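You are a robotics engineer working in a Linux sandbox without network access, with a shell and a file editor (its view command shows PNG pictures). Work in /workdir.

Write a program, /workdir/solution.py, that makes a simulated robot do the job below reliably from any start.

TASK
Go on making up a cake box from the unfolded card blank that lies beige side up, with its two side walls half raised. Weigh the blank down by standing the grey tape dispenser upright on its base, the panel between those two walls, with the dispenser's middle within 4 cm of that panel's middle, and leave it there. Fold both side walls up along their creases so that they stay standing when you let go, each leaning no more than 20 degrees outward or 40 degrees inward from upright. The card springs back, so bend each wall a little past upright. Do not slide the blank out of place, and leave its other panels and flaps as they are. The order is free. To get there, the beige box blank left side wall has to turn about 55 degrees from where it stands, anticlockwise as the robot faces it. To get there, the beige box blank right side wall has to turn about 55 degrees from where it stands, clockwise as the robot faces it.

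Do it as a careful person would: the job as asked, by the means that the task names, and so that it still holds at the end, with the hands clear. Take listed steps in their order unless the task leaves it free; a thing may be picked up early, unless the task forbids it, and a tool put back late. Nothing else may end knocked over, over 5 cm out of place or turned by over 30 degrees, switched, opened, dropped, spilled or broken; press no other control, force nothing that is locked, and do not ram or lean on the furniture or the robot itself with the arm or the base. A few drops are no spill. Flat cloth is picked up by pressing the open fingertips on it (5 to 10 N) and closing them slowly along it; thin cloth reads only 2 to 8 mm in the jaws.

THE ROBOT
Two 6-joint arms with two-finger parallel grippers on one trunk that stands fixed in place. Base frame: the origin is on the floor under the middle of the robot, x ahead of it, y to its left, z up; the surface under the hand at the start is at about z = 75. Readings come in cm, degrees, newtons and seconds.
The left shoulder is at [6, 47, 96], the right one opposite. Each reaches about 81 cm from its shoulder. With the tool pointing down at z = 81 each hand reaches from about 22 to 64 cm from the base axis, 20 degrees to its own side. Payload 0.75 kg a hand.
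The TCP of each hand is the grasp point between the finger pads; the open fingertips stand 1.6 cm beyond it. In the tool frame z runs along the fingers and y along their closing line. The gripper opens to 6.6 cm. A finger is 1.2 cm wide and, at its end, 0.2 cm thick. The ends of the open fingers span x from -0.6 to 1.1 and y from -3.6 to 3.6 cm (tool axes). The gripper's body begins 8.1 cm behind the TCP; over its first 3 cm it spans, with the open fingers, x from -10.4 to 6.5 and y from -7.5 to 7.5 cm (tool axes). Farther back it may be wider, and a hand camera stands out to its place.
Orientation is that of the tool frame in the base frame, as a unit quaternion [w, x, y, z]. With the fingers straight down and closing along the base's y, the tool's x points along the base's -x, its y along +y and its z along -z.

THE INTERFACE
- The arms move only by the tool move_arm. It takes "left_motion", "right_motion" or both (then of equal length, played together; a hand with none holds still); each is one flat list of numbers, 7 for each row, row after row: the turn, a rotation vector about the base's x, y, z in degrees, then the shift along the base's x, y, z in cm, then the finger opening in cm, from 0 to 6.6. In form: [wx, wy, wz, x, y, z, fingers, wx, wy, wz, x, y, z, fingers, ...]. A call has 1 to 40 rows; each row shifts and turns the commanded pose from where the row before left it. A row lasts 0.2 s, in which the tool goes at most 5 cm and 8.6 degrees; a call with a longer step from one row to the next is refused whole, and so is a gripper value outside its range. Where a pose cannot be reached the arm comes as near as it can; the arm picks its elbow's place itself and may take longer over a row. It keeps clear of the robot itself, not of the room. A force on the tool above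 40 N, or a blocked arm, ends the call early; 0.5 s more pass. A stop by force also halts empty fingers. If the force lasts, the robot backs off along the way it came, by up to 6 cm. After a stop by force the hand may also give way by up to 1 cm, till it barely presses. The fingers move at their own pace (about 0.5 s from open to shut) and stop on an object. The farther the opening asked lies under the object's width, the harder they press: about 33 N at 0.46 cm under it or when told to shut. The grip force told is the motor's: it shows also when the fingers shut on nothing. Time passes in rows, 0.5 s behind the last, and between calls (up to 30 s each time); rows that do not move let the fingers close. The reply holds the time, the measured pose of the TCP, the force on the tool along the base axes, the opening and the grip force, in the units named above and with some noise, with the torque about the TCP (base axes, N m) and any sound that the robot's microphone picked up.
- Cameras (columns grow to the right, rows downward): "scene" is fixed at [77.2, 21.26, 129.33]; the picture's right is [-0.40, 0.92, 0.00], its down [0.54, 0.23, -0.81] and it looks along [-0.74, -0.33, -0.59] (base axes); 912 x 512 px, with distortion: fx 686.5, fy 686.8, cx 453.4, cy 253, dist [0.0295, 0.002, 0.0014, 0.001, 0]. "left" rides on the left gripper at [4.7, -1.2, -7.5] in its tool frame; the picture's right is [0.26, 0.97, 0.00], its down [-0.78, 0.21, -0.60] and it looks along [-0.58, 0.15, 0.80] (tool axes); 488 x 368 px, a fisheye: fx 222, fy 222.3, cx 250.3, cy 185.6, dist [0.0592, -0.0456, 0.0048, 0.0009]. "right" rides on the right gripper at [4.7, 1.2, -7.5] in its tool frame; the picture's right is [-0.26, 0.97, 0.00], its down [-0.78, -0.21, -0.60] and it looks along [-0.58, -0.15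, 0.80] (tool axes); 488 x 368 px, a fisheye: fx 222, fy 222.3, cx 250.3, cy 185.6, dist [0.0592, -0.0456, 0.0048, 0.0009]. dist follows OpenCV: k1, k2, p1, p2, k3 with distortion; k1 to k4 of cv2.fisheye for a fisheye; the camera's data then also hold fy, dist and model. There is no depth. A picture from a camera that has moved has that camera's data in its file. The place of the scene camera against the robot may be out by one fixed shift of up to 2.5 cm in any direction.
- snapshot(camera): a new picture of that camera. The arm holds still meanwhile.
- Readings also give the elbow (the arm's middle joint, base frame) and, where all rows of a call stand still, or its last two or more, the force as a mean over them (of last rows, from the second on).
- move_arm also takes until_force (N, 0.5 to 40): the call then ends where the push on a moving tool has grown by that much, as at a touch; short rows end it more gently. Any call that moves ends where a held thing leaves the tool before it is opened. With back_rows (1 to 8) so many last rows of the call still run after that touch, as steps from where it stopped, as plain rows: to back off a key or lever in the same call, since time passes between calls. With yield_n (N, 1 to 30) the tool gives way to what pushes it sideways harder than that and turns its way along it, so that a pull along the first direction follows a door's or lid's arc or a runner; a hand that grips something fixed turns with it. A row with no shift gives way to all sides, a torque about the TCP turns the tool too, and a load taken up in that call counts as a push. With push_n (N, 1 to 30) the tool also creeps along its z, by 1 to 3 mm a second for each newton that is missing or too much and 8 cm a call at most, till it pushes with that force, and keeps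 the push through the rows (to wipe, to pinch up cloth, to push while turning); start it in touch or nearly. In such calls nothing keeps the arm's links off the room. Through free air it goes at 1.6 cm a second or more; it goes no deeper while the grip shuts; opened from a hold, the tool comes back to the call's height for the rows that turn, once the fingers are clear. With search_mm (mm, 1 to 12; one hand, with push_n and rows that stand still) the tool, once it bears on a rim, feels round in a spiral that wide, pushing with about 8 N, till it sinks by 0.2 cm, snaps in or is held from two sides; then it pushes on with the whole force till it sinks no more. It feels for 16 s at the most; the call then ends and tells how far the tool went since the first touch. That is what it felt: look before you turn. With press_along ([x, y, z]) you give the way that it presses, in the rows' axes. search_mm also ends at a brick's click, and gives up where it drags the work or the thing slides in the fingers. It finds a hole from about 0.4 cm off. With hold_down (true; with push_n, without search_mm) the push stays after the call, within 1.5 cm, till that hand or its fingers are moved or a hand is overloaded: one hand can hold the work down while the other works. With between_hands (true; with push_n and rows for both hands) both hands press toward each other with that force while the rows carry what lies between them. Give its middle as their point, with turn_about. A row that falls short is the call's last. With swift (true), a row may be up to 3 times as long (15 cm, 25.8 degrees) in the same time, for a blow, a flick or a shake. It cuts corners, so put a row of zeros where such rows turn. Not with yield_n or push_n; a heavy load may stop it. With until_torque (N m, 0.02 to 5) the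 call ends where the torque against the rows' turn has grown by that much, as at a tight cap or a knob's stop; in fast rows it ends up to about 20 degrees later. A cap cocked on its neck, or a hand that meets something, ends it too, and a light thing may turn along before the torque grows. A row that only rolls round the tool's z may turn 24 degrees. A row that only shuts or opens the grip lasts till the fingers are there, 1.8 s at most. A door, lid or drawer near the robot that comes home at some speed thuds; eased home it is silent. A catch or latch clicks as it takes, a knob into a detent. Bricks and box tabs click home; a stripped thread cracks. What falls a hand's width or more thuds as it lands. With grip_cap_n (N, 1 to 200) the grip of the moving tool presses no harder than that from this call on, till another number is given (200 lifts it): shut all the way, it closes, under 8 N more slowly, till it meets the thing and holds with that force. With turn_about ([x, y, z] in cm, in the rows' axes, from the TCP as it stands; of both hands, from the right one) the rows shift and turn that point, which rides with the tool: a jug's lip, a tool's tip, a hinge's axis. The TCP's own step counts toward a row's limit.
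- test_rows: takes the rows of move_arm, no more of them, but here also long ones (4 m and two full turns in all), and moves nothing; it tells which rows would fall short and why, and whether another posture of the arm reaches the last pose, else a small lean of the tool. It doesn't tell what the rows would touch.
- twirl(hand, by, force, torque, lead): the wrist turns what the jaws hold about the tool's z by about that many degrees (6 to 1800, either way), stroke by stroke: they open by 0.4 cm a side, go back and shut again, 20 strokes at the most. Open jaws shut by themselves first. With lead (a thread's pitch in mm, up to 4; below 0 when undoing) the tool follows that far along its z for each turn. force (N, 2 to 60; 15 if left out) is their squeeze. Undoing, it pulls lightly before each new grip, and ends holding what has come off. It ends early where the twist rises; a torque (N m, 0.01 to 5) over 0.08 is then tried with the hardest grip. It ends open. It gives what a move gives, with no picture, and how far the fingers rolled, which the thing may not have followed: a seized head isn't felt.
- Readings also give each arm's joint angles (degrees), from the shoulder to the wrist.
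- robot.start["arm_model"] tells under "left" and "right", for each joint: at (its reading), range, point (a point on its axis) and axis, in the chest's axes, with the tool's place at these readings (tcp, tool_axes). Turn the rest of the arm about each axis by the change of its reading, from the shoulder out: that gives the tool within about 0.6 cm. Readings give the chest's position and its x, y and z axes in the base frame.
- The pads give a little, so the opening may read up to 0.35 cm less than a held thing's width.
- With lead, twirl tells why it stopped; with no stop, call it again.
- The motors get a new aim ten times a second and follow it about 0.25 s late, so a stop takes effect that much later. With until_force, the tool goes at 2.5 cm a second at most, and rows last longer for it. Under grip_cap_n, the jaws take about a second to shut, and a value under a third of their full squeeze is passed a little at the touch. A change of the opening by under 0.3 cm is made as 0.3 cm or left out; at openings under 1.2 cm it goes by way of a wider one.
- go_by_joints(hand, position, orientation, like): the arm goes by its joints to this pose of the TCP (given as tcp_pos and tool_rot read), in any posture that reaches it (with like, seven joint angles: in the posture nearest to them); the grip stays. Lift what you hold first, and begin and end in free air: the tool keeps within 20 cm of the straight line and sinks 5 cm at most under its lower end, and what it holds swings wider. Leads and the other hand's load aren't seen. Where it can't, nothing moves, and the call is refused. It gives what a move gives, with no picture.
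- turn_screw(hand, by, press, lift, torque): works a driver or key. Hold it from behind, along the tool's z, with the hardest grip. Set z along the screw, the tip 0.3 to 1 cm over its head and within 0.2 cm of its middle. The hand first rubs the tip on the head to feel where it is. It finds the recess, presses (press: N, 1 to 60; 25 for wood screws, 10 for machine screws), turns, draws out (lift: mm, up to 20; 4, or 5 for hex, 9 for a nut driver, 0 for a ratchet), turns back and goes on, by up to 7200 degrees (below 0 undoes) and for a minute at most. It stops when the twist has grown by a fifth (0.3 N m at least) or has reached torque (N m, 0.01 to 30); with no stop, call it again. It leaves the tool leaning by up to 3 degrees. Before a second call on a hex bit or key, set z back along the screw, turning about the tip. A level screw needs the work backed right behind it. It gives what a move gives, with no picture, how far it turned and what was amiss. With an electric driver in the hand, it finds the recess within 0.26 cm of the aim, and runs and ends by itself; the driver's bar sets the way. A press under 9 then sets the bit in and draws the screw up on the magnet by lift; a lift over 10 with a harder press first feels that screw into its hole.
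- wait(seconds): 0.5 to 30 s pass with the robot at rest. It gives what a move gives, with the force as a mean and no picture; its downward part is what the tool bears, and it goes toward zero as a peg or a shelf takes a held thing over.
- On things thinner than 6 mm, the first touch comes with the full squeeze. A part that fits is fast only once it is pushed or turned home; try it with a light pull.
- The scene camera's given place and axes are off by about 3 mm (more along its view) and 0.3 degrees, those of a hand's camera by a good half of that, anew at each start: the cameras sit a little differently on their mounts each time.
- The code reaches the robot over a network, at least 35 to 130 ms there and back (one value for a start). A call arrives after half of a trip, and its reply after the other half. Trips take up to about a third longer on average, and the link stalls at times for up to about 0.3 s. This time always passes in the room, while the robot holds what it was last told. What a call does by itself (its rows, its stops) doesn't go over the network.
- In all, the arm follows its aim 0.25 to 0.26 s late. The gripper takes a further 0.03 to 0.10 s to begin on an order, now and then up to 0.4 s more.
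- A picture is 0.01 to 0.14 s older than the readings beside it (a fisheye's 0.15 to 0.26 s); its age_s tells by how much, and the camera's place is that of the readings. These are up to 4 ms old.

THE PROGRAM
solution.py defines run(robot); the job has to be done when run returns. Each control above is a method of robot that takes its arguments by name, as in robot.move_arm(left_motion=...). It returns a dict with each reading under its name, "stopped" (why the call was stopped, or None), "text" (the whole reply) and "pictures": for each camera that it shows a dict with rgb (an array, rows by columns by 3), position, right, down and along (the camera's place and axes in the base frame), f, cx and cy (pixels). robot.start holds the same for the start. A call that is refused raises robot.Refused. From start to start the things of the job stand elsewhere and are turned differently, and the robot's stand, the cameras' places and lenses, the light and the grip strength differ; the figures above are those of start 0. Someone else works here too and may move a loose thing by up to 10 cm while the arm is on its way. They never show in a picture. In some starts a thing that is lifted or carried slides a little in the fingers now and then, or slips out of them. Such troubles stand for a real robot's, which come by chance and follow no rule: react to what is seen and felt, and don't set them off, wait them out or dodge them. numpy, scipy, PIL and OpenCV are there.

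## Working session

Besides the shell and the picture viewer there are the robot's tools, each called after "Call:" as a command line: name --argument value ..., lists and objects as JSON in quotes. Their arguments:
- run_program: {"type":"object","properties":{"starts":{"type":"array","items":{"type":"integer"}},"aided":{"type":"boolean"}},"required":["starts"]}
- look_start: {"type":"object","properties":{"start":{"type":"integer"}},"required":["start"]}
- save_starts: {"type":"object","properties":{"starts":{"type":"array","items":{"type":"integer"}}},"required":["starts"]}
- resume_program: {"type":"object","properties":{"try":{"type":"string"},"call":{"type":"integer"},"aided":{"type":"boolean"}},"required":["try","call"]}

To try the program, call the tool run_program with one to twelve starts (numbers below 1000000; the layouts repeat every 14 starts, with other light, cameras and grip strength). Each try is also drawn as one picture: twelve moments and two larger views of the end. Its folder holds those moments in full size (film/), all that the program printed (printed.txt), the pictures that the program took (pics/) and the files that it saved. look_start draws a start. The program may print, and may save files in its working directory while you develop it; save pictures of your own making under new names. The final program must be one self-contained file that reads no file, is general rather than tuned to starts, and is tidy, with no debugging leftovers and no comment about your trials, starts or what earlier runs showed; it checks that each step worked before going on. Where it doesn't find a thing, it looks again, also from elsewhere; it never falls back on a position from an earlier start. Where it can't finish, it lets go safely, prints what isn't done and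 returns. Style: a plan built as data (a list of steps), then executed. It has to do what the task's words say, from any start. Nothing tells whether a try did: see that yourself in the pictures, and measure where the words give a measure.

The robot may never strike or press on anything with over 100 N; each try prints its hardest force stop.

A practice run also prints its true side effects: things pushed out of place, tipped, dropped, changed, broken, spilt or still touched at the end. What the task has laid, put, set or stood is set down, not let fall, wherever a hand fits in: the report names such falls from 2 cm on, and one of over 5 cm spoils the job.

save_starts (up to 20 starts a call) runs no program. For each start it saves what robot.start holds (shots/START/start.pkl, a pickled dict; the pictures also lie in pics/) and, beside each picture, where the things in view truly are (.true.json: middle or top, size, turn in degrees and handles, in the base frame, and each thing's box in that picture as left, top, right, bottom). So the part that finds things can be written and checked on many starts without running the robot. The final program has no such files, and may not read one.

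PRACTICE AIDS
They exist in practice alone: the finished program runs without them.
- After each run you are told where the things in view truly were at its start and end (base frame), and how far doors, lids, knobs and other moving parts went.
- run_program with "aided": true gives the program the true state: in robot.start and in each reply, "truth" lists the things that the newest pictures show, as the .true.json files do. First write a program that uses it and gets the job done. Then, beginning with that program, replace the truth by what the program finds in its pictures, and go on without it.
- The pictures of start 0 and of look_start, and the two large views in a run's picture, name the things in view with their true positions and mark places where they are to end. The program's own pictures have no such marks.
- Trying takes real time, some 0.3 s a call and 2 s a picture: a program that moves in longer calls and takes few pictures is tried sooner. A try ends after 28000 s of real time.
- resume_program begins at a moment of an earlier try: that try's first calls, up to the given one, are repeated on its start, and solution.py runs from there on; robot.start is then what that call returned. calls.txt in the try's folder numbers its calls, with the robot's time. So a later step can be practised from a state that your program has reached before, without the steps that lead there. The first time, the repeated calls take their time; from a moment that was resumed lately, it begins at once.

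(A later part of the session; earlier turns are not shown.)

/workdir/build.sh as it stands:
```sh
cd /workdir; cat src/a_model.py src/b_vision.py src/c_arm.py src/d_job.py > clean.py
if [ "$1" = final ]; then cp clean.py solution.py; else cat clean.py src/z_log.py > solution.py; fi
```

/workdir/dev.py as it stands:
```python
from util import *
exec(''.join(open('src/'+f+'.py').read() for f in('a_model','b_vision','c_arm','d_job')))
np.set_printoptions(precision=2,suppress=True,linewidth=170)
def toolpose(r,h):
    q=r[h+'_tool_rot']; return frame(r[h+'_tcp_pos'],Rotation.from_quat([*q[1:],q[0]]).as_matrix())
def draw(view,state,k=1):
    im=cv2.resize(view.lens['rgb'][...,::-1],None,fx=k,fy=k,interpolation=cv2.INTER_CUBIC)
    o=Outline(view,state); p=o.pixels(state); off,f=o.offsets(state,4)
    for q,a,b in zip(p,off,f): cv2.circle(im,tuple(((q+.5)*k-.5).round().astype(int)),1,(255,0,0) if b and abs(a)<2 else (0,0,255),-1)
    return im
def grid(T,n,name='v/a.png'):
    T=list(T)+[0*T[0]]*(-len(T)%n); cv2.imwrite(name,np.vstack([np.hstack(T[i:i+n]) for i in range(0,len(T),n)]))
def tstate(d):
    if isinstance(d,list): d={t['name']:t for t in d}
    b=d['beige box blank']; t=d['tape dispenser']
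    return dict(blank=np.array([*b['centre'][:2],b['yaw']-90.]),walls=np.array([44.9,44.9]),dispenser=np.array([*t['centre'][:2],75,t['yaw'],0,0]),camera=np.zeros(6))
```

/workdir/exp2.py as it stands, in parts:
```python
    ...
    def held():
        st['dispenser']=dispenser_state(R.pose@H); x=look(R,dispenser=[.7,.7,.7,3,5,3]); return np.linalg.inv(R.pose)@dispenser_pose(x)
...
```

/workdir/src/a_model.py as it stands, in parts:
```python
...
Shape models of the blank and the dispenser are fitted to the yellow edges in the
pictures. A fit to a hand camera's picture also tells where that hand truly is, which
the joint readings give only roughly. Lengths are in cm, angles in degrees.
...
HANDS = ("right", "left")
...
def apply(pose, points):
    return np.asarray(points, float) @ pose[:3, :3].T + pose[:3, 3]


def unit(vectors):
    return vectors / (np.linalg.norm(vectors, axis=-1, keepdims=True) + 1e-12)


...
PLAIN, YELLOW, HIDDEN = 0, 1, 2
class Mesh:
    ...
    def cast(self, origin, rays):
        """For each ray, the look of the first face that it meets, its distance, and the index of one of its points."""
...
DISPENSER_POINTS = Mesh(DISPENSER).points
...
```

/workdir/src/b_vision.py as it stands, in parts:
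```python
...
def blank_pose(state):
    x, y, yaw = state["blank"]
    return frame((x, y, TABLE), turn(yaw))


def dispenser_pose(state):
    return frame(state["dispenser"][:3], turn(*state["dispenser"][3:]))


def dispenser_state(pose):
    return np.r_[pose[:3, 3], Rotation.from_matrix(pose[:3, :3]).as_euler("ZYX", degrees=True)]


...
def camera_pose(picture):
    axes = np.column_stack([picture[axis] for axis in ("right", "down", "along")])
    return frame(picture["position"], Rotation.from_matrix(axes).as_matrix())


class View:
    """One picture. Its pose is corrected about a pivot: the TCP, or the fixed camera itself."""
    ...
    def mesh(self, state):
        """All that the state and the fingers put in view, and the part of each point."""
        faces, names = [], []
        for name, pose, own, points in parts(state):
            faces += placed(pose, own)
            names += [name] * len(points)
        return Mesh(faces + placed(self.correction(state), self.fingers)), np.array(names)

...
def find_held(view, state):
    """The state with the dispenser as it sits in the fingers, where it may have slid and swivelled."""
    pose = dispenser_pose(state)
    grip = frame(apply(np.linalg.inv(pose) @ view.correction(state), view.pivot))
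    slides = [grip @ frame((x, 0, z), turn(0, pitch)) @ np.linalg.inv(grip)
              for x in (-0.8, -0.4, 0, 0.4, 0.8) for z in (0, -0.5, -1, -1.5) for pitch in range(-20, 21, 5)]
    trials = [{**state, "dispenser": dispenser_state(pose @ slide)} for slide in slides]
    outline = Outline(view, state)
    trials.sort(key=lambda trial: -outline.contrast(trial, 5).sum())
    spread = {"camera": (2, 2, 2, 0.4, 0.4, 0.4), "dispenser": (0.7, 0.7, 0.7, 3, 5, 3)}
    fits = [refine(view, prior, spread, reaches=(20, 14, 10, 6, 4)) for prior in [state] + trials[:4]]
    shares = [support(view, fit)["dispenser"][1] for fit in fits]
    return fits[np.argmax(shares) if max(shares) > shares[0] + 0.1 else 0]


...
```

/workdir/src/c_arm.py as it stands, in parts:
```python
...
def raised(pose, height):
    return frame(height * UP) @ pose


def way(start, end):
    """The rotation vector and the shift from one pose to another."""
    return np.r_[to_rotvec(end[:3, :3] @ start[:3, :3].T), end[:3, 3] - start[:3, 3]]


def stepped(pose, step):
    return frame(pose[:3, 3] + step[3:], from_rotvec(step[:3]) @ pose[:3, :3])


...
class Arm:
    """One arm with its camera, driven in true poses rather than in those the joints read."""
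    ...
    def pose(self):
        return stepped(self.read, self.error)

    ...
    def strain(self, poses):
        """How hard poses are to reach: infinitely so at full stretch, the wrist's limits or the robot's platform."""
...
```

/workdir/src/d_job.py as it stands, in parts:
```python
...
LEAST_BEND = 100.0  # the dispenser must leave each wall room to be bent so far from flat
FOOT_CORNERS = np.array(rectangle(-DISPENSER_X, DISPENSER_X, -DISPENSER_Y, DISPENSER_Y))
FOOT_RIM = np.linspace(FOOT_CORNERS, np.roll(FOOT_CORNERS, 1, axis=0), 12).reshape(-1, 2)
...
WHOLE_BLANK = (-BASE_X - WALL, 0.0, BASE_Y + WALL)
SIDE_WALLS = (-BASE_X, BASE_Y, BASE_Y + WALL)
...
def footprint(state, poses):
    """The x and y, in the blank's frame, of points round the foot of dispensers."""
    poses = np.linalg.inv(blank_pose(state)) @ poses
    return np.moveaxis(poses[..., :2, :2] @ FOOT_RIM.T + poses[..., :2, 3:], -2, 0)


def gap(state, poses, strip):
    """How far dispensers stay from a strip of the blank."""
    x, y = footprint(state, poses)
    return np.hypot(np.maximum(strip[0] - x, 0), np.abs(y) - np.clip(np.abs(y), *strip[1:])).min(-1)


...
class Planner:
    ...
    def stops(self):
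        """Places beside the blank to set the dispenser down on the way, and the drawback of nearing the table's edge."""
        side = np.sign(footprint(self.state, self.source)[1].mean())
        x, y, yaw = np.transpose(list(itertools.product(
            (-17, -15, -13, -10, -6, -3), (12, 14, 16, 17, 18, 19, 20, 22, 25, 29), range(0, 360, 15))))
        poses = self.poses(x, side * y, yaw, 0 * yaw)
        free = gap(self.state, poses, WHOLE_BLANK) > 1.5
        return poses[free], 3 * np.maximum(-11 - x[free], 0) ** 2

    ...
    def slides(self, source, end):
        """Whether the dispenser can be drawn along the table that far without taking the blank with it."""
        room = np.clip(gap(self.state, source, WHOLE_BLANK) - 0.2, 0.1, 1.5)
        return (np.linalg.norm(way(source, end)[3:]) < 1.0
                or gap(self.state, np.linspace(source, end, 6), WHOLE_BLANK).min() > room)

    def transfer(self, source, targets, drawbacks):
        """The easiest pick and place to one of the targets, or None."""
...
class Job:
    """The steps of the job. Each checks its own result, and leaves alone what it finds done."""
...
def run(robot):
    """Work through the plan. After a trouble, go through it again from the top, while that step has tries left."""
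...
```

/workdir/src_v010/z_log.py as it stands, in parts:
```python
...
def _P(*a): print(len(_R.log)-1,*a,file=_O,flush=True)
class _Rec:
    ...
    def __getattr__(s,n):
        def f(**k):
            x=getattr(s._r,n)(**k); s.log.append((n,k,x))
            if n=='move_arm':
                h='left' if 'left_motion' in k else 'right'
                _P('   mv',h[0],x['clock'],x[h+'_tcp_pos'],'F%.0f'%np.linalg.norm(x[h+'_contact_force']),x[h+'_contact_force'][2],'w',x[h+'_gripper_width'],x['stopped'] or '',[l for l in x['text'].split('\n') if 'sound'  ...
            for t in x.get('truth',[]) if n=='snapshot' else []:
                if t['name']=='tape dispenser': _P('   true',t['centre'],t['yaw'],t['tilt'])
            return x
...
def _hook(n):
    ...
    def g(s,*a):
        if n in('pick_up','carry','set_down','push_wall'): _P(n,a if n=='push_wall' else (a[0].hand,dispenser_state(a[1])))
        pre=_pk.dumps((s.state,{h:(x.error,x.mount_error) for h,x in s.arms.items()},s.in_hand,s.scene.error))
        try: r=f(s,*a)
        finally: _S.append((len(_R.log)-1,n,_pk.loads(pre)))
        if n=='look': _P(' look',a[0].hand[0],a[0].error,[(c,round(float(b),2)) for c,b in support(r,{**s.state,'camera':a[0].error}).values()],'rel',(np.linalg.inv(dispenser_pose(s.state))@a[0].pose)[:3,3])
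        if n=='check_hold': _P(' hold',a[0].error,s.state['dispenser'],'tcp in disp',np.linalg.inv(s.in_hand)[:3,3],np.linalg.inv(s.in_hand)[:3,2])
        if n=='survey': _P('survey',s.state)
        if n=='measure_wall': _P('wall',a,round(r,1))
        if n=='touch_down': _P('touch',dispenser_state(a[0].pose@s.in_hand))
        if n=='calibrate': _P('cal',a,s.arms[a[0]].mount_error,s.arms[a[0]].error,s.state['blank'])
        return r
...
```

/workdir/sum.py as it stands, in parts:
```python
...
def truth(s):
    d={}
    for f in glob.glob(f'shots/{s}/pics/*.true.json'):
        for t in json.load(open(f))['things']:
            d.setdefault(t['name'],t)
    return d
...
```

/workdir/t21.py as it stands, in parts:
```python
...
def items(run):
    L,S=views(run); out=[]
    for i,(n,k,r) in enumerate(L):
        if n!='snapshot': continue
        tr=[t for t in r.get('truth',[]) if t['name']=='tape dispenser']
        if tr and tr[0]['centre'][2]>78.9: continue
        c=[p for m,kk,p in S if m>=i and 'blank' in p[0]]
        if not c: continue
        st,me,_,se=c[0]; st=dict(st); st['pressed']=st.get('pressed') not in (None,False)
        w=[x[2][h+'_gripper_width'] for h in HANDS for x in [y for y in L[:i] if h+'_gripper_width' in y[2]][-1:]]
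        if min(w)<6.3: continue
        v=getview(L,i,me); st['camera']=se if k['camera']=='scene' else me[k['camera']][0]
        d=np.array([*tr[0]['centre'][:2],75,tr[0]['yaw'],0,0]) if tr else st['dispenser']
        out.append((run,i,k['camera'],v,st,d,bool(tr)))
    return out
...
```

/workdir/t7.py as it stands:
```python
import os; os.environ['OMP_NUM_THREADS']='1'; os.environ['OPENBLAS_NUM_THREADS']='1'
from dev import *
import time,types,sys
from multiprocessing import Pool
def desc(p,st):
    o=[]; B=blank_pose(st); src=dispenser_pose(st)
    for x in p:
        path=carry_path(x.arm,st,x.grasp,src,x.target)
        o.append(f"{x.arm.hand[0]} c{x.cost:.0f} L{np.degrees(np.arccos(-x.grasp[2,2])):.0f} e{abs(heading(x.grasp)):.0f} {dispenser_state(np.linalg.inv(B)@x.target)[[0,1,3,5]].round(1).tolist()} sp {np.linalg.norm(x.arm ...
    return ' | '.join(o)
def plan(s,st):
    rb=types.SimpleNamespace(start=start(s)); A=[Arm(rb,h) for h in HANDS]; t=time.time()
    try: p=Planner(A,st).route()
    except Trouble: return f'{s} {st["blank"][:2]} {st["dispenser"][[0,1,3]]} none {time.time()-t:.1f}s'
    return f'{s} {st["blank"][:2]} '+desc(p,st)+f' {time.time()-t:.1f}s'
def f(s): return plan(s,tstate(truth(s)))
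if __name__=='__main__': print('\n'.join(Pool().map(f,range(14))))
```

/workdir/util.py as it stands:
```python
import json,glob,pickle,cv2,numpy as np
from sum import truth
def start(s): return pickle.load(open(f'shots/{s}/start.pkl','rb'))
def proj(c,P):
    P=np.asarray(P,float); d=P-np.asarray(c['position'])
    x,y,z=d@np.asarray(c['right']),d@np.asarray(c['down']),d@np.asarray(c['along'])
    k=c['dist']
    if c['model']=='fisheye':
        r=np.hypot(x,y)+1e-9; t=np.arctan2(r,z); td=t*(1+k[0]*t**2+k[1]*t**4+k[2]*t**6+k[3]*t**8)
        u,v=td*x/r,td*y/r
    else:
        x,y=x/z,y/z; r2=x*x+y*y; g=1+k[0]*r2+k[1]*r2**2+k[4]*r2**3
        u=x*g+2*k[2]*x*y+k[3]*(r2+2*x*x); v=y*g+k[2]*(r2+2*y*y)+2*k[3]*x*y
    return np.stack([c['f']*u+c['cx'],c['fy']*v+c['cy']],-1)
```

View /workdir/v/a.png

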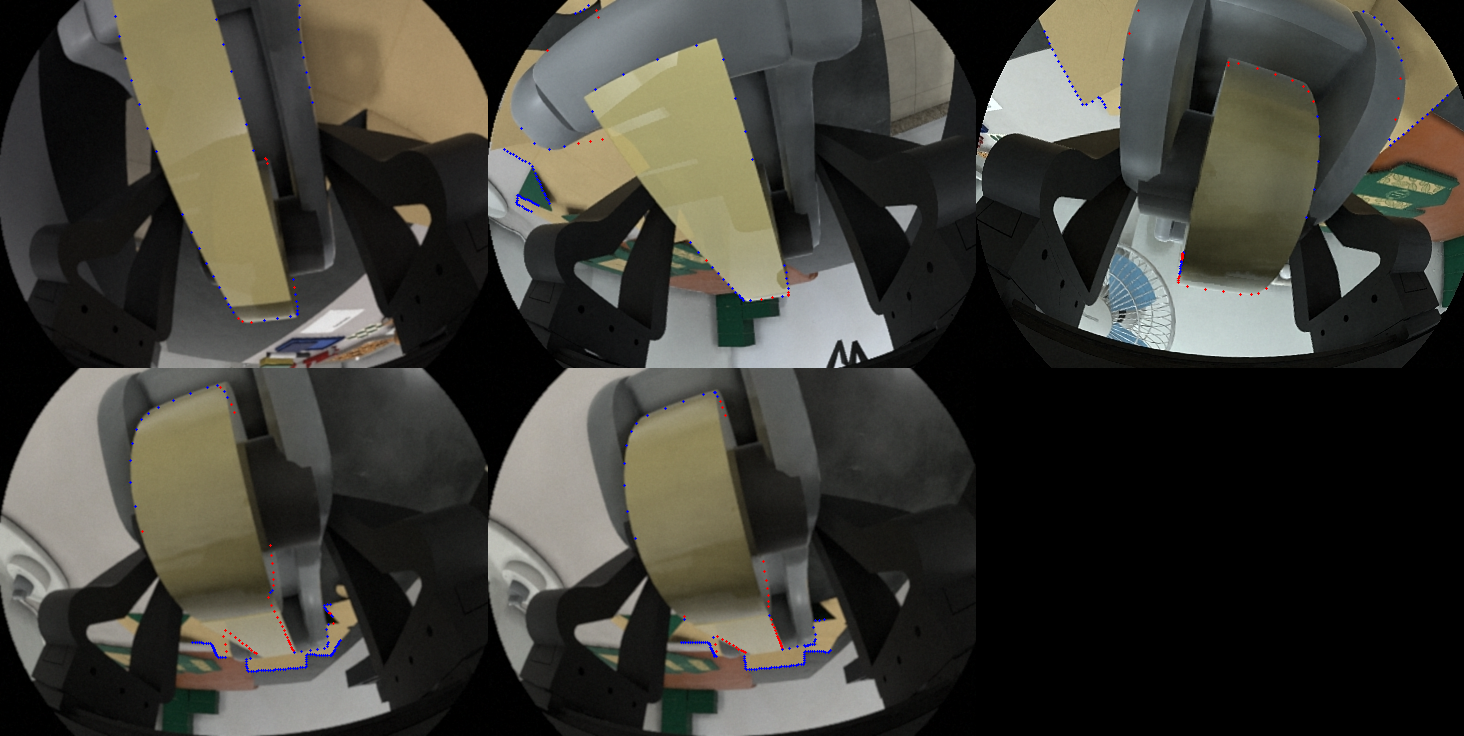

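```bash
cd /workdir; python3 - <<'E'
p='src/b_vision.py'; s=open(p).read()
s=s.replace("if max(shares) > shares[0] + 0.1 else 0]","if max(shares) > max(0.75, shares[0] + 0.15) else 0]")
open(p,'w').write(s)
p='src/z_log.py'; s=open(p).read()
s=s.replace("""        if n in('pick_up','carry','set_down','push_wall'): _P(n,a if n=='push_wall' else (a[0].hand,dispenser_state(a[1])))""",
"""        if n=='push_wall': _P(n,a)
        if n=='pick_up': _P(n,a[0].hand,dispenser_state(a[1])[3:5],'->',dispenser_state(np.linalg.inv(blank_pose(s.state))@s.target))""")
open(p,'w').write(s)
E
sh build.sh; python3 t7.py
```

```text
0 [33.4  9.1] r c397 L27 e180 [-1.0, -0.5, -168.0, -6.0] sp 44.0 54.7 lev 41.7 h7 0.1s
1 [38.1 18.1] r c201 L0 e0 [-10.0, -19.0, -15.0, 0.0] sp 41.8 51.2 lev 41.8 h4 | l c256 L12 e0 [1.0, 0.0, 0.0, 0.0] sp 50.2 40.9 lev 51.3 h7 0.1s
2 [38.9  9.3] r c561 L20 e180 [-1.0, -1.0, -168.0, -12.0] sp 36.3 56.0 lev 39.0 h7 0.1s
3 [38.1 12.2] r c632 L33 e180 [-1.0, -0.5, -162.0, -12.0] sp 45.1 56.0 lev 44.6 h7 0.1s
4 [46.8  5.1] r c499 L33 e180 [-1.0, -0.5, -168.0, -12.0] sp 47.8 54.4 lev 46.8 h7 0.1s
5 [45.4  3.2] r c388 L33 e180 [-1.0, -0.5, -168.0, -6.0] sp 30.9 53.5 lev 33.7 h7 0.1s
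6 [43.9 16.6] r c249 L0 e0 [-15.0, -18.0, -45.0, 0.0] sp 45.6 51.0 lev 45.5 h4 | l c257 L12 e0 [1.0, 0.0, 0.0, 0.0] sp 49.7 46.2 lev 51.3 h7 0.1s
7 [40.4  3.7] r c329 L27 e0 [-1.0, -0.5, 6.0, 6.0] sp 42.7 53.2 lev 39.8 h7 0.1s
8 [47.3  4.1] r c577 L20 e0 [-1.0, -1.0, 6.0, 12.0] sp 37.7 56.4 lev 40.5 h7 0.1s
9 [41.7 16.5] r c286 L0 e0 [-15.0, -18.0, 135.0, 0.0] sp 51.0 50.0 lev 51.0 h4 | l c245 L12 e180 [1.0, 0.0, 180.0, 0.0] sp 48.9 44.6 lev 50.6 h7 0.1s
10 [40.5  1.4] r c282 L20 e0 [-1.0, -0.5, 6.0, 6.0] sp 43.0 52.4 lev 40.9 h7 0.1s
11 [40.6 12.9] r c308 L0 e0 [-17.0, -19.0, 135.0, 0.0] sp 44.2 44.5 lev 44.1 h4 | l c476 L0 e0 [1.0, 0.0, 0.0, 0.0] sp 56.0 49.3 lev 56.0 h7 2.6s
12 [41.5  6.5] r c446 L27 e0 [-1.0, -0.5, 6.0, 12.0] sp 31.4 54.4 lev 34.6 h7 0.1s
13 [42.7  9.1] r c576 L33 e180 [-1.0, -0.5, -162.0, -12.0] sp 45.5 55.3 lev 43.5 h7 0.1s
```

Call:
run_program --starts '[3,11]' --aided true

```text
start 3: the program crashed; ended at 0 s after 1 calls; force stops 0; side effects: none; picture: runs/011_start3/film.png
truly, at the start (base frame, cm): tape dispenser middle [36.5, -13.6, 78.6], turned -50.0 degrees; beige box blank middle [38.1, 12.2, 75.0], turned 90.0 degrees; beige box blank left side wall middle [38.1, 2.9, 77.4], turned to 44.9 degrees (shut 90.0, open 0.0); beige box blank right side wall middle [38.1, 21.5, 77.4], turned to 44.9 degrees (shut 90.0, open 0.0); beige box blank left front hook flap middle [28.2, 1.8, 76.2], turned to 6.5 degrees (shut 90.0, open 0.0); beige box blank right front hook flap middle [28.3, 22.6, 76.4], turned to 10.5 degrees (shut 90.0, open 0.0); beige box blank front wall middle [28.7, 12.2, 75.7], turned to 11.5 degrees (shut 90.0, open 0.0); beige box blank right back hook flap middle [48.1, 22.6, 75.6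], turned to 8.6 degrees (shut 90.0, open 0.0); beige box blank left back hook flap middle [48.1, 1.8, 75.4], turned to 5.6 degrees (shut 90.0, open 0.0); beige box blank back wall middle [47.6, 12.2, 75.0], turned to -0.0 degrees (shut 90.0, open 0.0); top green box blank tuck flap middle [54.8, 41.3, 75.8], turned to -0.1 degrees (shut 90.0, open 0.0); beige box blank right dust flap middle [56.9, 16.9, 75.7], turned to 163.6 degrees (shut 90.0, open 0.0); green box blank tuck flap middle [54.5, 41.9, 75.4], turned to 0.0 degrees (shut 90.0, open 0.0); green box blank tuck flap middle [55.1, 42.6, 75.6], turned to -0.0 degrees (shut 90.0, open 0.0); green box blank tuck flap middle [55.2, 44.6, 75.2], turned to 0.0 degrees (shut 90.0, open 0.0); top green box blank left dust flap middle [62.0, 32.5, 75.8], turned to 0.0 degrees (shut 90.0, open 0.0)
truly, at the end (base frame, cm): tape dispenser middle [36.5, -13.6, 78.6], turned -50.0 degrees; beige box blank middle [38.1, 12.2, 75.0], turned 90.0 degrees; beige box blank left side wall middle [38.1, 2.9, 77.4], turned to 44.9 degrees (shut 90.0, open 0.0); beige box blank right side wall middle [38.1, 21.5, 77.4], turned to 44.9 degrees (shut 90.0, open 0.0); beige box blank left front hook flap middle [28.2, 1.8, 76.2], turned to 6.5 degrees (shut 90.0, open 0.0); beige box blank right front hook flap middle [28.3, 22.6, 76.4], turned to 10.5 degrees (shut 90.0, open 0.0); beige box blank front wall middle [28.7, 12.2, 75.7], turned to 11.5 degrees (shut 90.0, open 0.0); beige box blank right back hook flap middle [48.1, 22.6, 75.6], turned to 8.6 degrees (shut 90.0, open 0.0); beige box blank left back hook flap middle [48.1, 1.8, 75.4], turned to 5.6 degrees (shut 90.0, open 0.0); beige box blank back wall middle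 [47.6, 12.2, 75.0], turned to -0.0 degrees (shut 90.0, open 0.0); top green box blank tuck flap middle [54.8, 41.3, 75.8], turned to -0.1 degrees (shut 90.0, open 0.0); beige box blank right dust flap middle [56.9, 16.9, 75.7], turned to 163.6 degrees (shut 90.0, open 0.0); green box blank tuck flap middle [54.5, 41.9, 75.4], turned to 0.0 degrees (shut 90.0, open 0.0); green box blank tuck flap middle [55.1, 42.6, 75.6], turned to -0.0 degrees (shut 90.0, open 0.0); green box blank tuck flap middle [55.2, 44.6, 75.2], turned to 0.0 degrees (shut 90.0, open 0.0); top green box blank left dust flap middle [62.0, 32.5, 75.8], turned to 0.0 degrees (shut 90.0, open 0.0)
truly, parts that move: beige box blank left side wall turns from 90 (shut) to 0 (open) degrees: 44.9 at the start, 44.9 to 44.9 on the way, 44.9 at the end; beige box blank right side wall turns from 90 (shut) to 0 (open) degrees: 44.9 at the start, 44.9 to 44.9 on the way, 44.9 at the end; beige box blank left front hook flap turns from 90 (shut) to 0 (open) degrees: 6.5 at the start, 6.5 to 6.5 on the way, 6.5 at the end; beige box blank right front hook flap turns from 90 (shut) to 0 (open) degrees: 10.5 at the start, 10.5 to 10.5 on the way, 10.5 at the end; beige box blank front wall turns from 90 (shut) to 0 (open) degrees: 11.5 at the start, 11.5 to 11.5 on the way, 11.5 at the end; beige box blank right back hook flap turns from 90 (shut) to 0 (open) degrees: 8.6 at the start, 8.6 to 8.6 on the way, 8.6 at the end; beige box blank left back hook flap turns from 90 (shut) to 0 (open) degrees: 5.6 at the start, 5.6 to 5.6 on the way, 5.6 at the end; beige box blank back wall turns from 90 (shut) to 0 (open) degrees: -0 at the start, -0 to -0 on the way, -0 at the end
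Traceback (most recent call last):
  File "solution.py", line 1272, in run
    try: _run(_R)
         ~~~~^^^^
  File "solution.py", line 1222, in run
    while undone := list(itertools.dropwhile(works, PLAN)):
                    ~~~~^^^^^^^^^^^^^^^^^^^^^^^^^^^^^^^^^^
  File "solution.py", line 1215, in works
    step.action(job, *step.arguments)
    ~~~~~~~~~~~^^^^^^^^^^^^^^^^^^^^^^
  File "solution.py", line 1252, in g
    try: r=f(s,*a)
           ~^^^^^^
  File "solution.py", line 959, in survey
    state = find_blank(view, state, eye.doubt) or state
            ~~~~~~~~~~^^^^^^^^^^^^^^^^^^^^^^^^
  File "solution.py", line 464, in find_blank
    for place in peaks(view, state, blank_probes(), np.arange(-180, 180, 5), 3):
                                    ~~~~~~~~~~~~^^
  File "solution.py", line 422, in blank_probes
    look, distance = mesh.cast(eye, rays)
    ^^^^^^^^^^^^^^
ValueError: too many values to unpack (expected 2)

start 11: the program crashed; ended at 0 s after 1 calls; force stops 0; side effects: none; picture: runs/011_start11/film.png
truly, at the start (base frame, cm): tape dispenser middle [38.4, -17.0, 78.6], turned 136.0 degrees; beige box blank middle [40.6, 12.9, 75.0], turned 90.0 degrees; beige box blank left side wall middle [40.6, 3.6, 77.4], turned to 44.9 degrees (shut 90.0, open 0.0); beige box blank right side wall middle [40.6, 22.2, 77.4], turned to 44.9 degrees (shut 90.0, open 0.0); beige box blank left front hook flap middle [30.7, 2.5, 76.2], turned to 6.5 degrees (shut 90.0, open 0.0); top green box blank tuck flap middle [54.8, 36.3, 75.8], turned to -0.1 degrees (shut 90.0, open 0.0); green box blank tuck flap middle [54.5, 36.9, 75.4], turned to 0.0 degrees (shut 90.0, open 0.0); green box blank tuck flap middle [55.1,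 37.6, 75.6], turned to -0.0 degrees (shut 90.0, open 0.0); beige box blank right back hook flap middle [50.6, 23.3, 75.6], turned to 8.6 degrees (shut 90.0, open 0.0); beige box blank right front hook flap middle [30.8, 23.3, 76.4], turned to 10.5 degrees (shut 90.0, open 0.0); green box blank tuck flap middle [55.2, 39.6, 75.2], turned to 0.0 degrees (shut 90.0, open 0.0); beige box blank left back hook flap middle [50.6, 2.5, 75.4], turned to 5.6 degrees (shut 90.0, open 0.0); beige box blank front wall middle [31.2, 12.9, 75.7], turned to 11.5 degrees (shut 90.0, open 0.0); top green box blank lid middle [61.8, 36.4, 75.8], turned to 0.0 degrees (shut 90.0, open 0.0); top green box blank left dust flap middle [62.0, 27.5, 75.8], turned to 0.0 degrees (shut 90.0, open 0.0); green box blank left dust flap middle [62.0, 27.5, 75.7], turned to 0.0 degrees (shut 90.0, open 0.0)
truly, at the end (base frame, cm): tape dispenser middle [38.4, -17.0, 78.6], turned 136.0 degrees; beige box blank middle [40.6, 12.9, 75.0], turned 90.0 degrees; beige box blank left side wall middle [40.6, 3.6, 77.4], turned to 44.9 degrees (shut 90.0, open 0.0); beige box blank right side wall middle [40.6, 22.2, 77.4], turned to 44.9 degrees (shut 90.0, open 0.0); beige box blank left front hook flap middle [30.7, 2.5, 76.2], turned to 6.5 degrees (shut 90.0, open 0.0); top green box blank tuck flap middle [54.8, 36.3, 75.8], turned to -0.1 degrees (shut 90.0, open 0.0); green box blank tuck flap middle [54.5, 36.9, 75.4], turned to 0.0 degrees (shut 90.0, open 0.0); green box blank tuck flap middle [55.1, 37.6, 75.6], turned to -0.0 degrees (shut 90.0, open 0.0); beige box blank right back hook flap middle [50.6, 23.3, 75.6], turned to 8.6 degrees (shut 90.0, open 0.0); beige box blank right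 front hook flap middle [30.8, 23.3, 76.4], turned to 10.5 degrees (shut 90.0, open 0.0); green box blank tuck flap middle [55.2, 39.6, 75.2], turned to 0.0 degrees (shut 90.0, open 0.0); beige box blank left back hook flap middle [50.6, 2.5, 75.4], turned to 5.6 degrees (shut 90.0, open 0.0); beige box blank front wall middle [31.2, 12.9, 75.7], turned to 11.5 degrees (shut 90.0, open 0.0); top green box blank lid middle [61.8, 36.4, 75.8], turned to 0.0 degrees (shut 90.0, open 0.0); top green box blank left dust flap middle [62.0, 27.5, 75.8], turned to 0.0 degrees (shut 90.0, open 0.0); green box blank left dust flap middle [62.0, 27.5, 75.7], turned to 0.0 degrees (shut 90.0, open 0.0)
truly, parts that move: beige box blank left side wall turns from 90 (shut) to 0 (open) degrees: 44.9 at the start, 44.9 to 44.9 on the way, 44.9 at the end; beige box blank right side wall turns from 90 (shut) to 0 (open) degrees: 44.9 at the start, 44.9 to 44.9 on the way, 44.9 at the end; beige box blank left front hook flap turns from 90 (shut) to 0 (open) degrees: 6.5 at the start, 6.5 to 6.5 on the way, 6.5 at the end; top green box blank tuck flap turns from 90 (shut) to 0 (open) degrees: -0.1 at the start, -0.1 to -0.1 on the way, -0.1 at the end; green box blank tuck flap turns from 90 (shut) to 0 (open) degrees: 0 at the start, 0 to 0 on the way, 0 at the end; green box blank tuck flap turns from 90 (shut) to 0 (open) degrees: -0 at the start, -0 to -0 on the way, -0 at the end; beige box blank right back hook flap turns from 90 (shut) to 0 (open) degrees: 8.6 at the start, 8.6 to 8.6 on the way, 8.6 at the end; beige box blank right front hook flap turns from 90 (shut) to 0 (open) degrees: 10.5 at the start, 10.5 to 10.5 on the way, 10.5 at the end
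Traceback (most recent call last):
  File "solution.py", line 1272, in run
    try: _run(_R)
         ~~~~^^^^
  File "solution.py", line 1222, in run
    while undone := list(itertools.dropwhile(works, PLAN)):
                    ~~~~^^^^^^^^^^^^^^^^^^^^^^^^^^^^^^^^^^
  File "solution.py", line 1215, in works
    step.action(job, *step.arguments)
    ~~~~~~~~~~~^^^^^^^^^^^^^^^^^^^^^^
  File "solution.py", line 1252, in g
    try: r=f(s,*a)
           ~^^^^^^
  File "solution.py", line 959, in survey
    state = find_blank(view, state, eye.doubt) or state
            ~~~~~~~~~~^^^^^^^^^^^^^^^^^^^^^^^^
  File "solution.py", line 464, in find_blank
    for place in peaks(view, state, blank_probes(), np.arange(-180, 180, 5), 3):
                                    ~~~~~~~~~~~~^^
  File "solution.py", line 422, in blank_probes
    look, distance = mesh.cast(eye, rays)
    ^^^^^^^^^^^^^^
ValueError: too many values to unpack (expected 2)
```

```bash
cd /workdir; python3 - <<'E'
p='src/b_vision.py'; s=open(p).read()
s=s.replace("look, distance = mesh.cast(eye, rays)","look, distance, _ = mesh.cast(eye, rays)")
open(p,'w').write(s)
p='src/d_job.py'; s=open(p).read()
s=s.replace("(-17, -15, -13, -10, -6, -3), (12, 14, 16, 17, 18, 19, 20, 22, 25, 29)","(FRONT_LIMIT, -13, -10, -6, -3), (17, 18, 19, 20, 22, 25, 29)")
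s=s.replace('''        room = np.clip(gap(self.state, source, WHOLE_BLANK) - 0.2, 0.1, 1.5)
        return (np.linalg.norm(way(source, end)[3:]) < 1.0
                or gap(self.state, np.linspace(source, end, 6), WHOLE_BLANK).min() > room)
''','''        room = np.clip(gap(self.state, source, WHOLE_BLANK) - 0.2, 0.1, 1.5)
        clear = gap(self.state, np.linspace(source, end, 6), WHOLE_BLANK).min() > room
        on_table = footprint(self.state, end)[0].mean() > FRONT_LIMIT
        return np.linalg.norm(way(source, end)[3:]) < 1.0 or (clear and on_table)
''')
s=s.replace('''FOOT_CORNERS =''','''FRONT_LIMIT = -15.0  # how far before the base's middle the dispenser may stand, short of the table's edge
FOOT_CORNERS =''')
open(p,'w').write(s)
E
cat > fake.py <<'E'
import os; os.environ['OMP_NUM_THREADS']='1'; os.environ['OPENBLAS_NUM_THREADS']='1'
import dev,sys,time
from dev import *
dev.SLACK*=0; dev.SLACK_PER_CM*=0
class Fake:
    class Refused(Exception): pass
    def __init__(s,n,events=()):
        s.start=start(n); s.st=tstate(truth(n)); s.pose={h:toolpose(s.start,h) for h in HANDS}; s.cmd=dict(s.pose); s.w={h:6.6 for h in HANDS}
        s.mount={h:np.linalg.inv(s.pose[h])@camera_pose(s.start['pictures'][h]) for h in HANDS}; s.held=None; s.n=0; s.events=list(events); s.rays={}
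    def ev(s):
        s.n+=1
        for e in s.events[:1]:
            r=e(s)
            if r: s.events.pop(0); print('  EVENT',e.__name__,s.n); return r
    def snapshot(s,camera):
        s.ev(); p=dict(s.start['pictures'][camera]); H,W=p['rgb'].shape[:2]
        C=camera_pose(p) if camera=='scene' else s.pose[camera]@s.mount[camera]
        p.update(position=C[:3,3],right=C[:3,0],down=C[:3,1],along=C[:3,2])
        if camera not in s.rays:
            K=np.array([[p['f'],0,p['cx']],[0,p['fy'],p['cy']],[0,0,1]]); u=np.stack(np.meshgrid(np.arange(W//2)*2+.5,np.arange(H//2)*2+.5),-1).reshape(-1,1,2)
            q=(cv2.fisheye.undistortPoints if camera!='scene' else cv2.undistortPoints)(u,K,np.array(p['dist']))[:,0]; s.rays[camera]=unit(np.c_[q,np.ones(len(q))])
        v=View(p); m,names=v.mesh(s.st); R=s.rays[camera]@C[:3,:3].T
        o=[m.cast(C[:3,3],r) for r in np.array_split(R,60)]; look=np.concatenate([x[0] for x in o]); idx=np.concatenate([x[2] for x in o])
        im=np.full((len(R),3),60,np.uint8); im[idx>=0]=(2,50,30); im[(idx>=0)&(names[idx]=='dispenser')]=130; im[look==YELLOW]=(215,180,115)
        if camera=='scene' and getattr(s,'blind',0): im[:]=60
        p['rgb']=cv2.resize(im.reshape(H//2,W//2,3),(W,H)); return {'pictures':{camera:p}}
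    def move_arm(s,**k):
        (key,rows),=k.items(); h=key.split('_')[0]; rows=np.array(rows).reshape(-1,7); assert len(rows)<=40; F=0
        for r in rows:
            assert np.linalg.norm(r[:3])<8.6 and np.linalg.norm(r[3:6])<5
            s.cmd[h]=s.pose[h]=stepped(s.cmd[h],r[:6])
            if r[6]==0 and s.w[h]==6.6:
                ok=np.linalg.norm(s.pose[h][:3,3]-apply(dispenser_pose(s.st),[0,0,2.6]))<1; s.w[h]=5.78 if ok else 0
                if ok: s.held=(h,np.linalg.inv(s.pose[h])@dispenser_pose(s.st)); print('  grip',h)
            if r[6]==6.6:
                s.w[h]=6.6
                if s.held and s.held[0]==h: s.drop()
            if s.held and s.held[0]==h:
                low=apply(s.cmd[h]@s.held[1],DISPENSER_POINTS)[:,2].min()-75; F=17*max(0,-low)
                s.pose[h]=raised(s.cmd[h],max(0,-low)); s.st['dispenser']=dispenser_state(s.pose[h]@s.held[1])
            if not np.isfinite(s.arms[h].strain(s.pose[h][None])[0]): s.bad=getattr(s,'bad',[])+[(s.n,h)]
        e=s.ev(); q=Rotation.from_matrix(s.pose[h][:3,:3]).as_quat()
        if isinstance(e,str): s.cmd[h]=s.pose[h]
        return {**s.start,h+'_tcp_pos':s.pose[h][:3,3],h+'_tool_rot':np.roll(q,1),h+'_gripper_width':s.w[h],h+'_contact_force':[0,0,F],'stopped':e if isinstance(e,str) else None}
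    def drop(s):
        print('  released',s.st['dispenser']); s.st['dispenser'][[2,4,5]]=75,0,0; s.held=None
def mover(dx,dy,dyaw=0):
    def move(s):
        if min(np.linalg.norm(p[:3,3]-s.st['dispenser'][:3]) for p in s.pose.values())<12.5: s.st['dispenser']+=[dx,dy,0,dyaw,0,0]; return True
    return move
def slip(s):
    if s.held and s.st['dispenser'][2]>78: s.w[s.held[0]]=0; s.drop(); return 'stopped: slip'
def stop(s):
    if s.held and s.st['dispenser'][2]>80 and gap(s.st,dispenser_pose(s.st),SIDE_WALLS)<.1: return 'stopped: force'
def blind(s): s.blind=1; return True
def go(n,events):
    rb=Fake(n,events); rb.arms={h:Arm(rb,h) for h in HANDS}; pw=Job.push_wall
    def push(job,hand,a,b): pw(job,hand,a,b); rb.st['walls'][HANDS.index(hand)]=b-17; print('  push',hand,a,round(b))
    Job.push_wall=push; t=time.time(); run(rb); Job.push_wall=pw
    print(n,rb.n,'calls',dispenser_state(np.linalg.inv(blank_pose(rb.st))@dispenser_pose(rb.st)),rb.st['walls'],sorted(set(getattr(rb,'bad',[]))),round(time.time()-t))
if __name__=='__main__': go(int(sys.argv[1]),eval('['+','.join(sys.argv[2:])+']'))
E
(python3 fake.py 3 "mover(3,-8,20)" slip stop > v/f1.txt 2>&1 &  python3 fake.py 6 blind > v/f2.txt 2>&1; wait); cat v/f1.txt v/f2.txt
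```

```text
  EVENT move 18
stand the dispenser on the base: the dispenser is not where it was seen
  grip right
  released [ 39.5  -21.6   81.78 -30.     0.03   0.02]
  EVENT slip 32
stand the dispenser on the base: the right arm was stopped: slip
  grip right
  EVENT stop 49
stand the dispenser on the base: the right arm was stopped: force
  released [  37.13   11.69   75.65 -162.14    0.31  -12.12]
  push right 45.0 113
  push left 45.0 113
Done: the dispenser stands on the base and both side walls are up.
3 91 calls [  -0.97   -0.51    0.   -162.14    0.      0.  ] [96. 96.] [] 33
  EVENT blind 1
  grip right
  released [ 28.91  -1.41  75.03 134.83  -0.17  -0.06]
  grip left
  released [ 44.91  16.67  75.03 179.92   0.21  -0.13]
  push right 45.0 113
  push left 45.0 113
Done: the dispenser stands on the base and both side walls are up.
6 120 calls [  1.01   0.07   0.   179.92   0.     0.  ] [96. 96.] [] 22
```

```bash
cd /workdir; sh build.sh; python3 t7.py | sed -n '4p;12p'
```

```text
3 [38.1 12.2] r c632 L33 e180 [-1.0, -0.5, -162.0, -12.0] sp 45.1 56.0 lev 44.6 h7 0.1s
11 [40.6 12.9] r c816 L33 e180 [-1.0, -0.5, -162.0, -12.0] sp 44.9 57.7 lev 44.0 h7 2.9s
```

Call:
run_program --starts '[3,11]' --aided true

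```text
start 3: the program ran to its end; ended at 138 s after 71 calls; force stops 0; side effects: none; picture: runs/012_start3/film.png
truly, at the start (base frame, cm): tape dispenser middle [36.5, -13.6, 78.6], turned -50.0 degrees; beige box blank middle [38.1, 12.2, 75.0], turned 90.0 degrees; beige box blank left side wall middle [38.1, 2.9, 77.4], turned to 44.9 degrees (shut 90.0, open 0.0); beige box blank right side wall middle [38.1, 21.5, 77.4], turned to 44.9 degrees (shut 90.0, open 0.0); beige box blank left front hook flap middle [28.2, 1.8, 76.2], turned to 6.5 degrees (shut 90.0, open 0.0); beige box blank right front hook flap middle [28.3, 22.6, 76.4], turned to 10.5 degrees (shut 90.0, open 0.0); beige box blank front wall middle [28.7, 12.2, 75.7], turned to 11.5 degrees (shut 90.0, open 0.0); beige box blank right back hook flap middle [48.1, 22.6, 75.6], turned to 8.6 degrees (shut 90.0, open 0.0); beige box blank left back hook flap middle [48.1, 1.8, 75.4], turned to 5.6 degrees (shut 90.0, open 0.0); beige box blank back wall middle [47.6, 12.2, 75.0], turned to -0.0 degrees (shut 90.0, open 0.0); top green box blank tuck flap middle [54.8, 41.3, 75.8], turned to -0.1 degrees (shut 90.0, open 0.0); beige box blank right dust flap middle [56.9, 16.9, 75.7], turned to 163.6 degrees (shut 90.0, open 0.0); green box blank tuck flap middle [54.5, 41.9, 75.4], turned to 0.0 degrees (shut 90.0, open 0.0); green box blank tuck flap middle [55.1, 42.6, 75.6], turned to -0.0 degrees (shut 90.0, open 0.0); green box blank tuck flap middle [55.2, 44.6, 75.2], turned to 0.0 degrees (shut 90.0, open 0.0); top green box blank left dust flap middle [62.0, 32.5, 75.8], turned to 0.0 degrees (shut 90.0, open 0.0)
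truly, at the end (base frame, cm): tape dispenser middle [37.4, 11.8, 78.7], turned -156.0 degrees; beige box blank left side wall middle [38.2, 5.3, 78.4], turned to 90.2 degrees (shut 90.0, open 0.0); beige box blank right side wall middle [38.2, 19.2, 78.4], turned to 90.1 degrees (shut 90.0, open 0.0); beige box blank right front hook flap middle [28.1, 22.6, 75.7], turned to 10.6 degrees (shut 90.0, open 0.0); ink pad middle [49.9, -45.5, 75.7], turned -90.0 degrees; green box blank tuck flap middle [54.5, 41.9, 75.4], turned to 0.0 degrees (shut 90.0, open 0.0); top green box blank tuck flap middle [54.8, 41.3, 75.8], turned to -0.1 degrees (shut 90.0, open 0.0); green box blank tuck flap middle [54.6, 42.1, 75.3], turned to 0.0 degrees (shut 90.0, open 0.0); green box blank tuck flap middle [54.8, 41.3, 75.7], turned to -0.1 degrees (shut 90.0, open 0.0); green box blank tuck flap middle [55.1, 42.6, 75.6], turned to -0.0 degrees (shut 90.0, open 0.0); green box blank tuck flap middle [55.2, 44.6, 75.2], turned to 0.0 degrees (shut 90.0, open 0.0); order card middle [50.0, -30.0, 75.0], turned -88.0 degrees; beige box blank right back hook flap middle [48.2, 22.7, 75.6], turned to 8.7 degrees (shut 90.0, open 0.0); marker pen middle [53.0, -57.0, 75.9], turned -2.0 degrees; ink pad lid middle [57.1, -45.5, 75.2], turned to 180.0 degrees (shut 0.0, open 180.0); beige box blank front wall middle [28.8, 12.2, 75.0], turned to 0.0 degrees (shut 90.0, open 0.0)
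truly, parts that move: beige box blank left side wall turns from 90 (shut) to 0 (open) degrees: 44.9 at the start, 44.6 to 107 on the way, 90.2 at the end; beige box blank right side wall turns from 90 (shut) to 0 (open) degrees: 44.9 at the start, 44.6 to 106.9 on the way, 90.1 at the end; beige box blank left front hook flap turns from 90 (shut) to 0 (open) degrees: 6.5 at the start, 6.5 to 6.9 on the way, 6.7 at the end; beige box blank right front hook flap turns from 90 (shut) to 0 (open) degrees: 10.5 at the start, 10.5 to 10.8 on the way, 10.6 at the end; beige box blank front wall turns from 90 (shut) to 0 (open) degrees: 11.5 at the start, 0 to 11.5 on the way, 0 at the end; beige box blank right back hook flap turns from 90 (shut) to 0 (open) degrees: 8.6 at the start, 8.6 to 8.7 on the way, 8.7 at the end; beige box blank left back hook flap turns from 90 (shut) to 0 (open) degrees: 5.6 at the start, 5.6 to 5.7 on the way, 5.7 at the end; beige box blank back wall turns from 90 (shut) to 0 (open) degrees: -0 at the start, -0.5 to -0 on the way, 0 at the end
stand the dispenser on the base: the dispenser is not where it was seen
Done: the dispenser stands on the base and both side walls are up.

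start 11: the program ran to its end; ended at 129 s after 65 calls; force stops 0; side effects: none; picture: runs/012_start11/film.png
truly, at the start (base frame, cm): tape dispenser middle [38.4, -17.0, 78.6], turned 136.0 degrees; beige box blank middle [40.6, 12.9, 75.0], turned 90.0 degrees; beige box blank left side wall middle [40.6, 3.6, 77.4], turned to 44.9 degrees (shut 90.0, open 0.0); beige box blank right side wall middle [40.6, 22.2, 77.4], turned to 44.9 degrees (shut 90.0, open 0.0); beige box blank left front hook flap middle [30.7, 2.5, 76.2], turned to 6.5 degrees (shut 90.0, open 0.0); top green box blank tuck flap middle [54.8, 36.3, 75.8], turned to -0.1 degrees (shut 90.0, open 0.0); green box blank tuck flap middle [54.5, 36.9, 75.4], turned to 0.0 degrees (shut 90.0, open 0.0); green box blank tuck flap middle [55.1, 37.6, 75.6], turned to -0.0 degrees (shut 90.0, open 0.0); beige box blank right back hook flap middle [50.6, 23.3, 75.6], turned to 8.6 degrees (shut 90.0, open 0.0); beige box blank right front hook flap middle [30.8, 23.3, 76.4], turned to 10.5 degrees (shut 90.0, open 0.0); green box blank tuck flap middle [55.2, 39.6, 75.2], turned to 0.0 degrees (shut 90.0, open 0.0); beige box blank left back hook flap middle [50.6, 2.5, 75.4], turned to 5.6 degrees (shut 90.0, open 0.0); beige box blank front wall middle [31.2, 12.9, 75.7], turned to 11.5 degrees (shut 90.0, open 0.0); top green box blank lid middle [61.8, 36.4, 75.8], turned to 0.0 degrees (shut 90.0, open 0.0); top green box blank left dust flap middle [62.0, 27.5, 75.8], turned to 0.0 degrees (shut 90.0, open 0.0); green box blank left dust flap middle [62.0, 27.5, 75.7], turned to 0.0 degrees (shut 90.0, open 0.0)
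truly, at the end (base frame, cm): tape dispenser middle [39.7, 12.1, 78.7], turned -163.0 degrees; beige box blank middle [40.7, 12.7, 75.0], turned 90.0 degrees; beige box blank left side wall middle [40.7, 6.1, 78.4], turned to 96.4 degrees (shut 90.0, open 0.0); beige box blank right side wall middle [40.7, 19.4, 78.4], turned to 94.7 degrees (shut 90.0, open 0.0); beige box blank right front hook flap middle [30.7, 23.1, 75.7], turned to 10.7 degrees (shut 90.0, open 0.0); ink pad middle [49.9, -50.5, 75.7], turned -90.0 degrees; order card middle [50.0, -35.0, 75.0], turned -88.0 degrees; green box blank tuck flap middle [54.5, 36.9, 75.4], turned to 0.0 degrees (shut 90.0, open 0.0); green box blank tuck flap middle [54.6, 37.1, 75.3], turned to 0.0 degrees (shut 90.0, open 0.0); top green box blank tuck flap middle [54.8, 36.3, 75.8], turned to -0.1 degrees (shut 90.0, open 0.0); green box blank tuck flap middle [55.1, 37.6, 75.6], turned to -0.0 degrees (shut 90.0, open 0.0); green box blank tuck flap middle [54.8, 36.3, 75.7], turned to -0.1 degrees (shut 90.0, open 0.0); green box blank tuck flap middle [55.2, 39.6, 75.2], turned to 0.0 degrees (shut 90.0, open 0.0); ink pad lid middle [57.1, -50.5, 75.2], turned to 180.0 degrees (shut 0.0, open 180.0); beige box blank right back hook flap middle [50.8, 23.1, 75.6], turned to 8.7 degrees (shut 90.0, open 0.0); marker pen middle [53.0, -62.0, 75.9], turned -2.0 degrees
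truly, parts that move: beige box blank left side wall turns from 90 (shut) to 0 (open) degrees: 44.9 at the start, 44.5 to 113.2 on the way, 96.4 at the end; beige box blank right side wall turns from 90 (shut) to 0 (open) degrees: 44.9 at the start, 44.7 to 111.4 on the way, 94.7 at the end; beige box blank left front hook flap turns from 90 (shut) to 0 (open) degrees: 6.5 at the start, 6.5 to 6.7 on the way, 6.7 at the end; top green box blank tuck flap turns from 90 (shut) to 0 (open) degrees: -0.1 at the start, -0.1 to -0.1 on the way, -0.1 at the end; green box blank tuck flap turns from 90 (shut) to 0 (open) degrees: 0 at the start, 0 to 0 on the way, 0 at the end; green box blank tuck flap turns from 90 (shut) to 0 (open) degrees: -0 at the start, -0 to -0 on the way, -0 at the end; beige box blank right back hook flap turns from 90 (shut) to 0 (open) degrees: 8.6 at the start, 8.6 to 8.7 on the way, 8.7 at the end; beige box blank right front hook flap turns from 90 (shut) to 0 (open) degrees: 10.5 at the start, 10.5 to 10.7 on the way, 10.7 at the end
Done: the dispenser stands on the base and both side walls are up.
```

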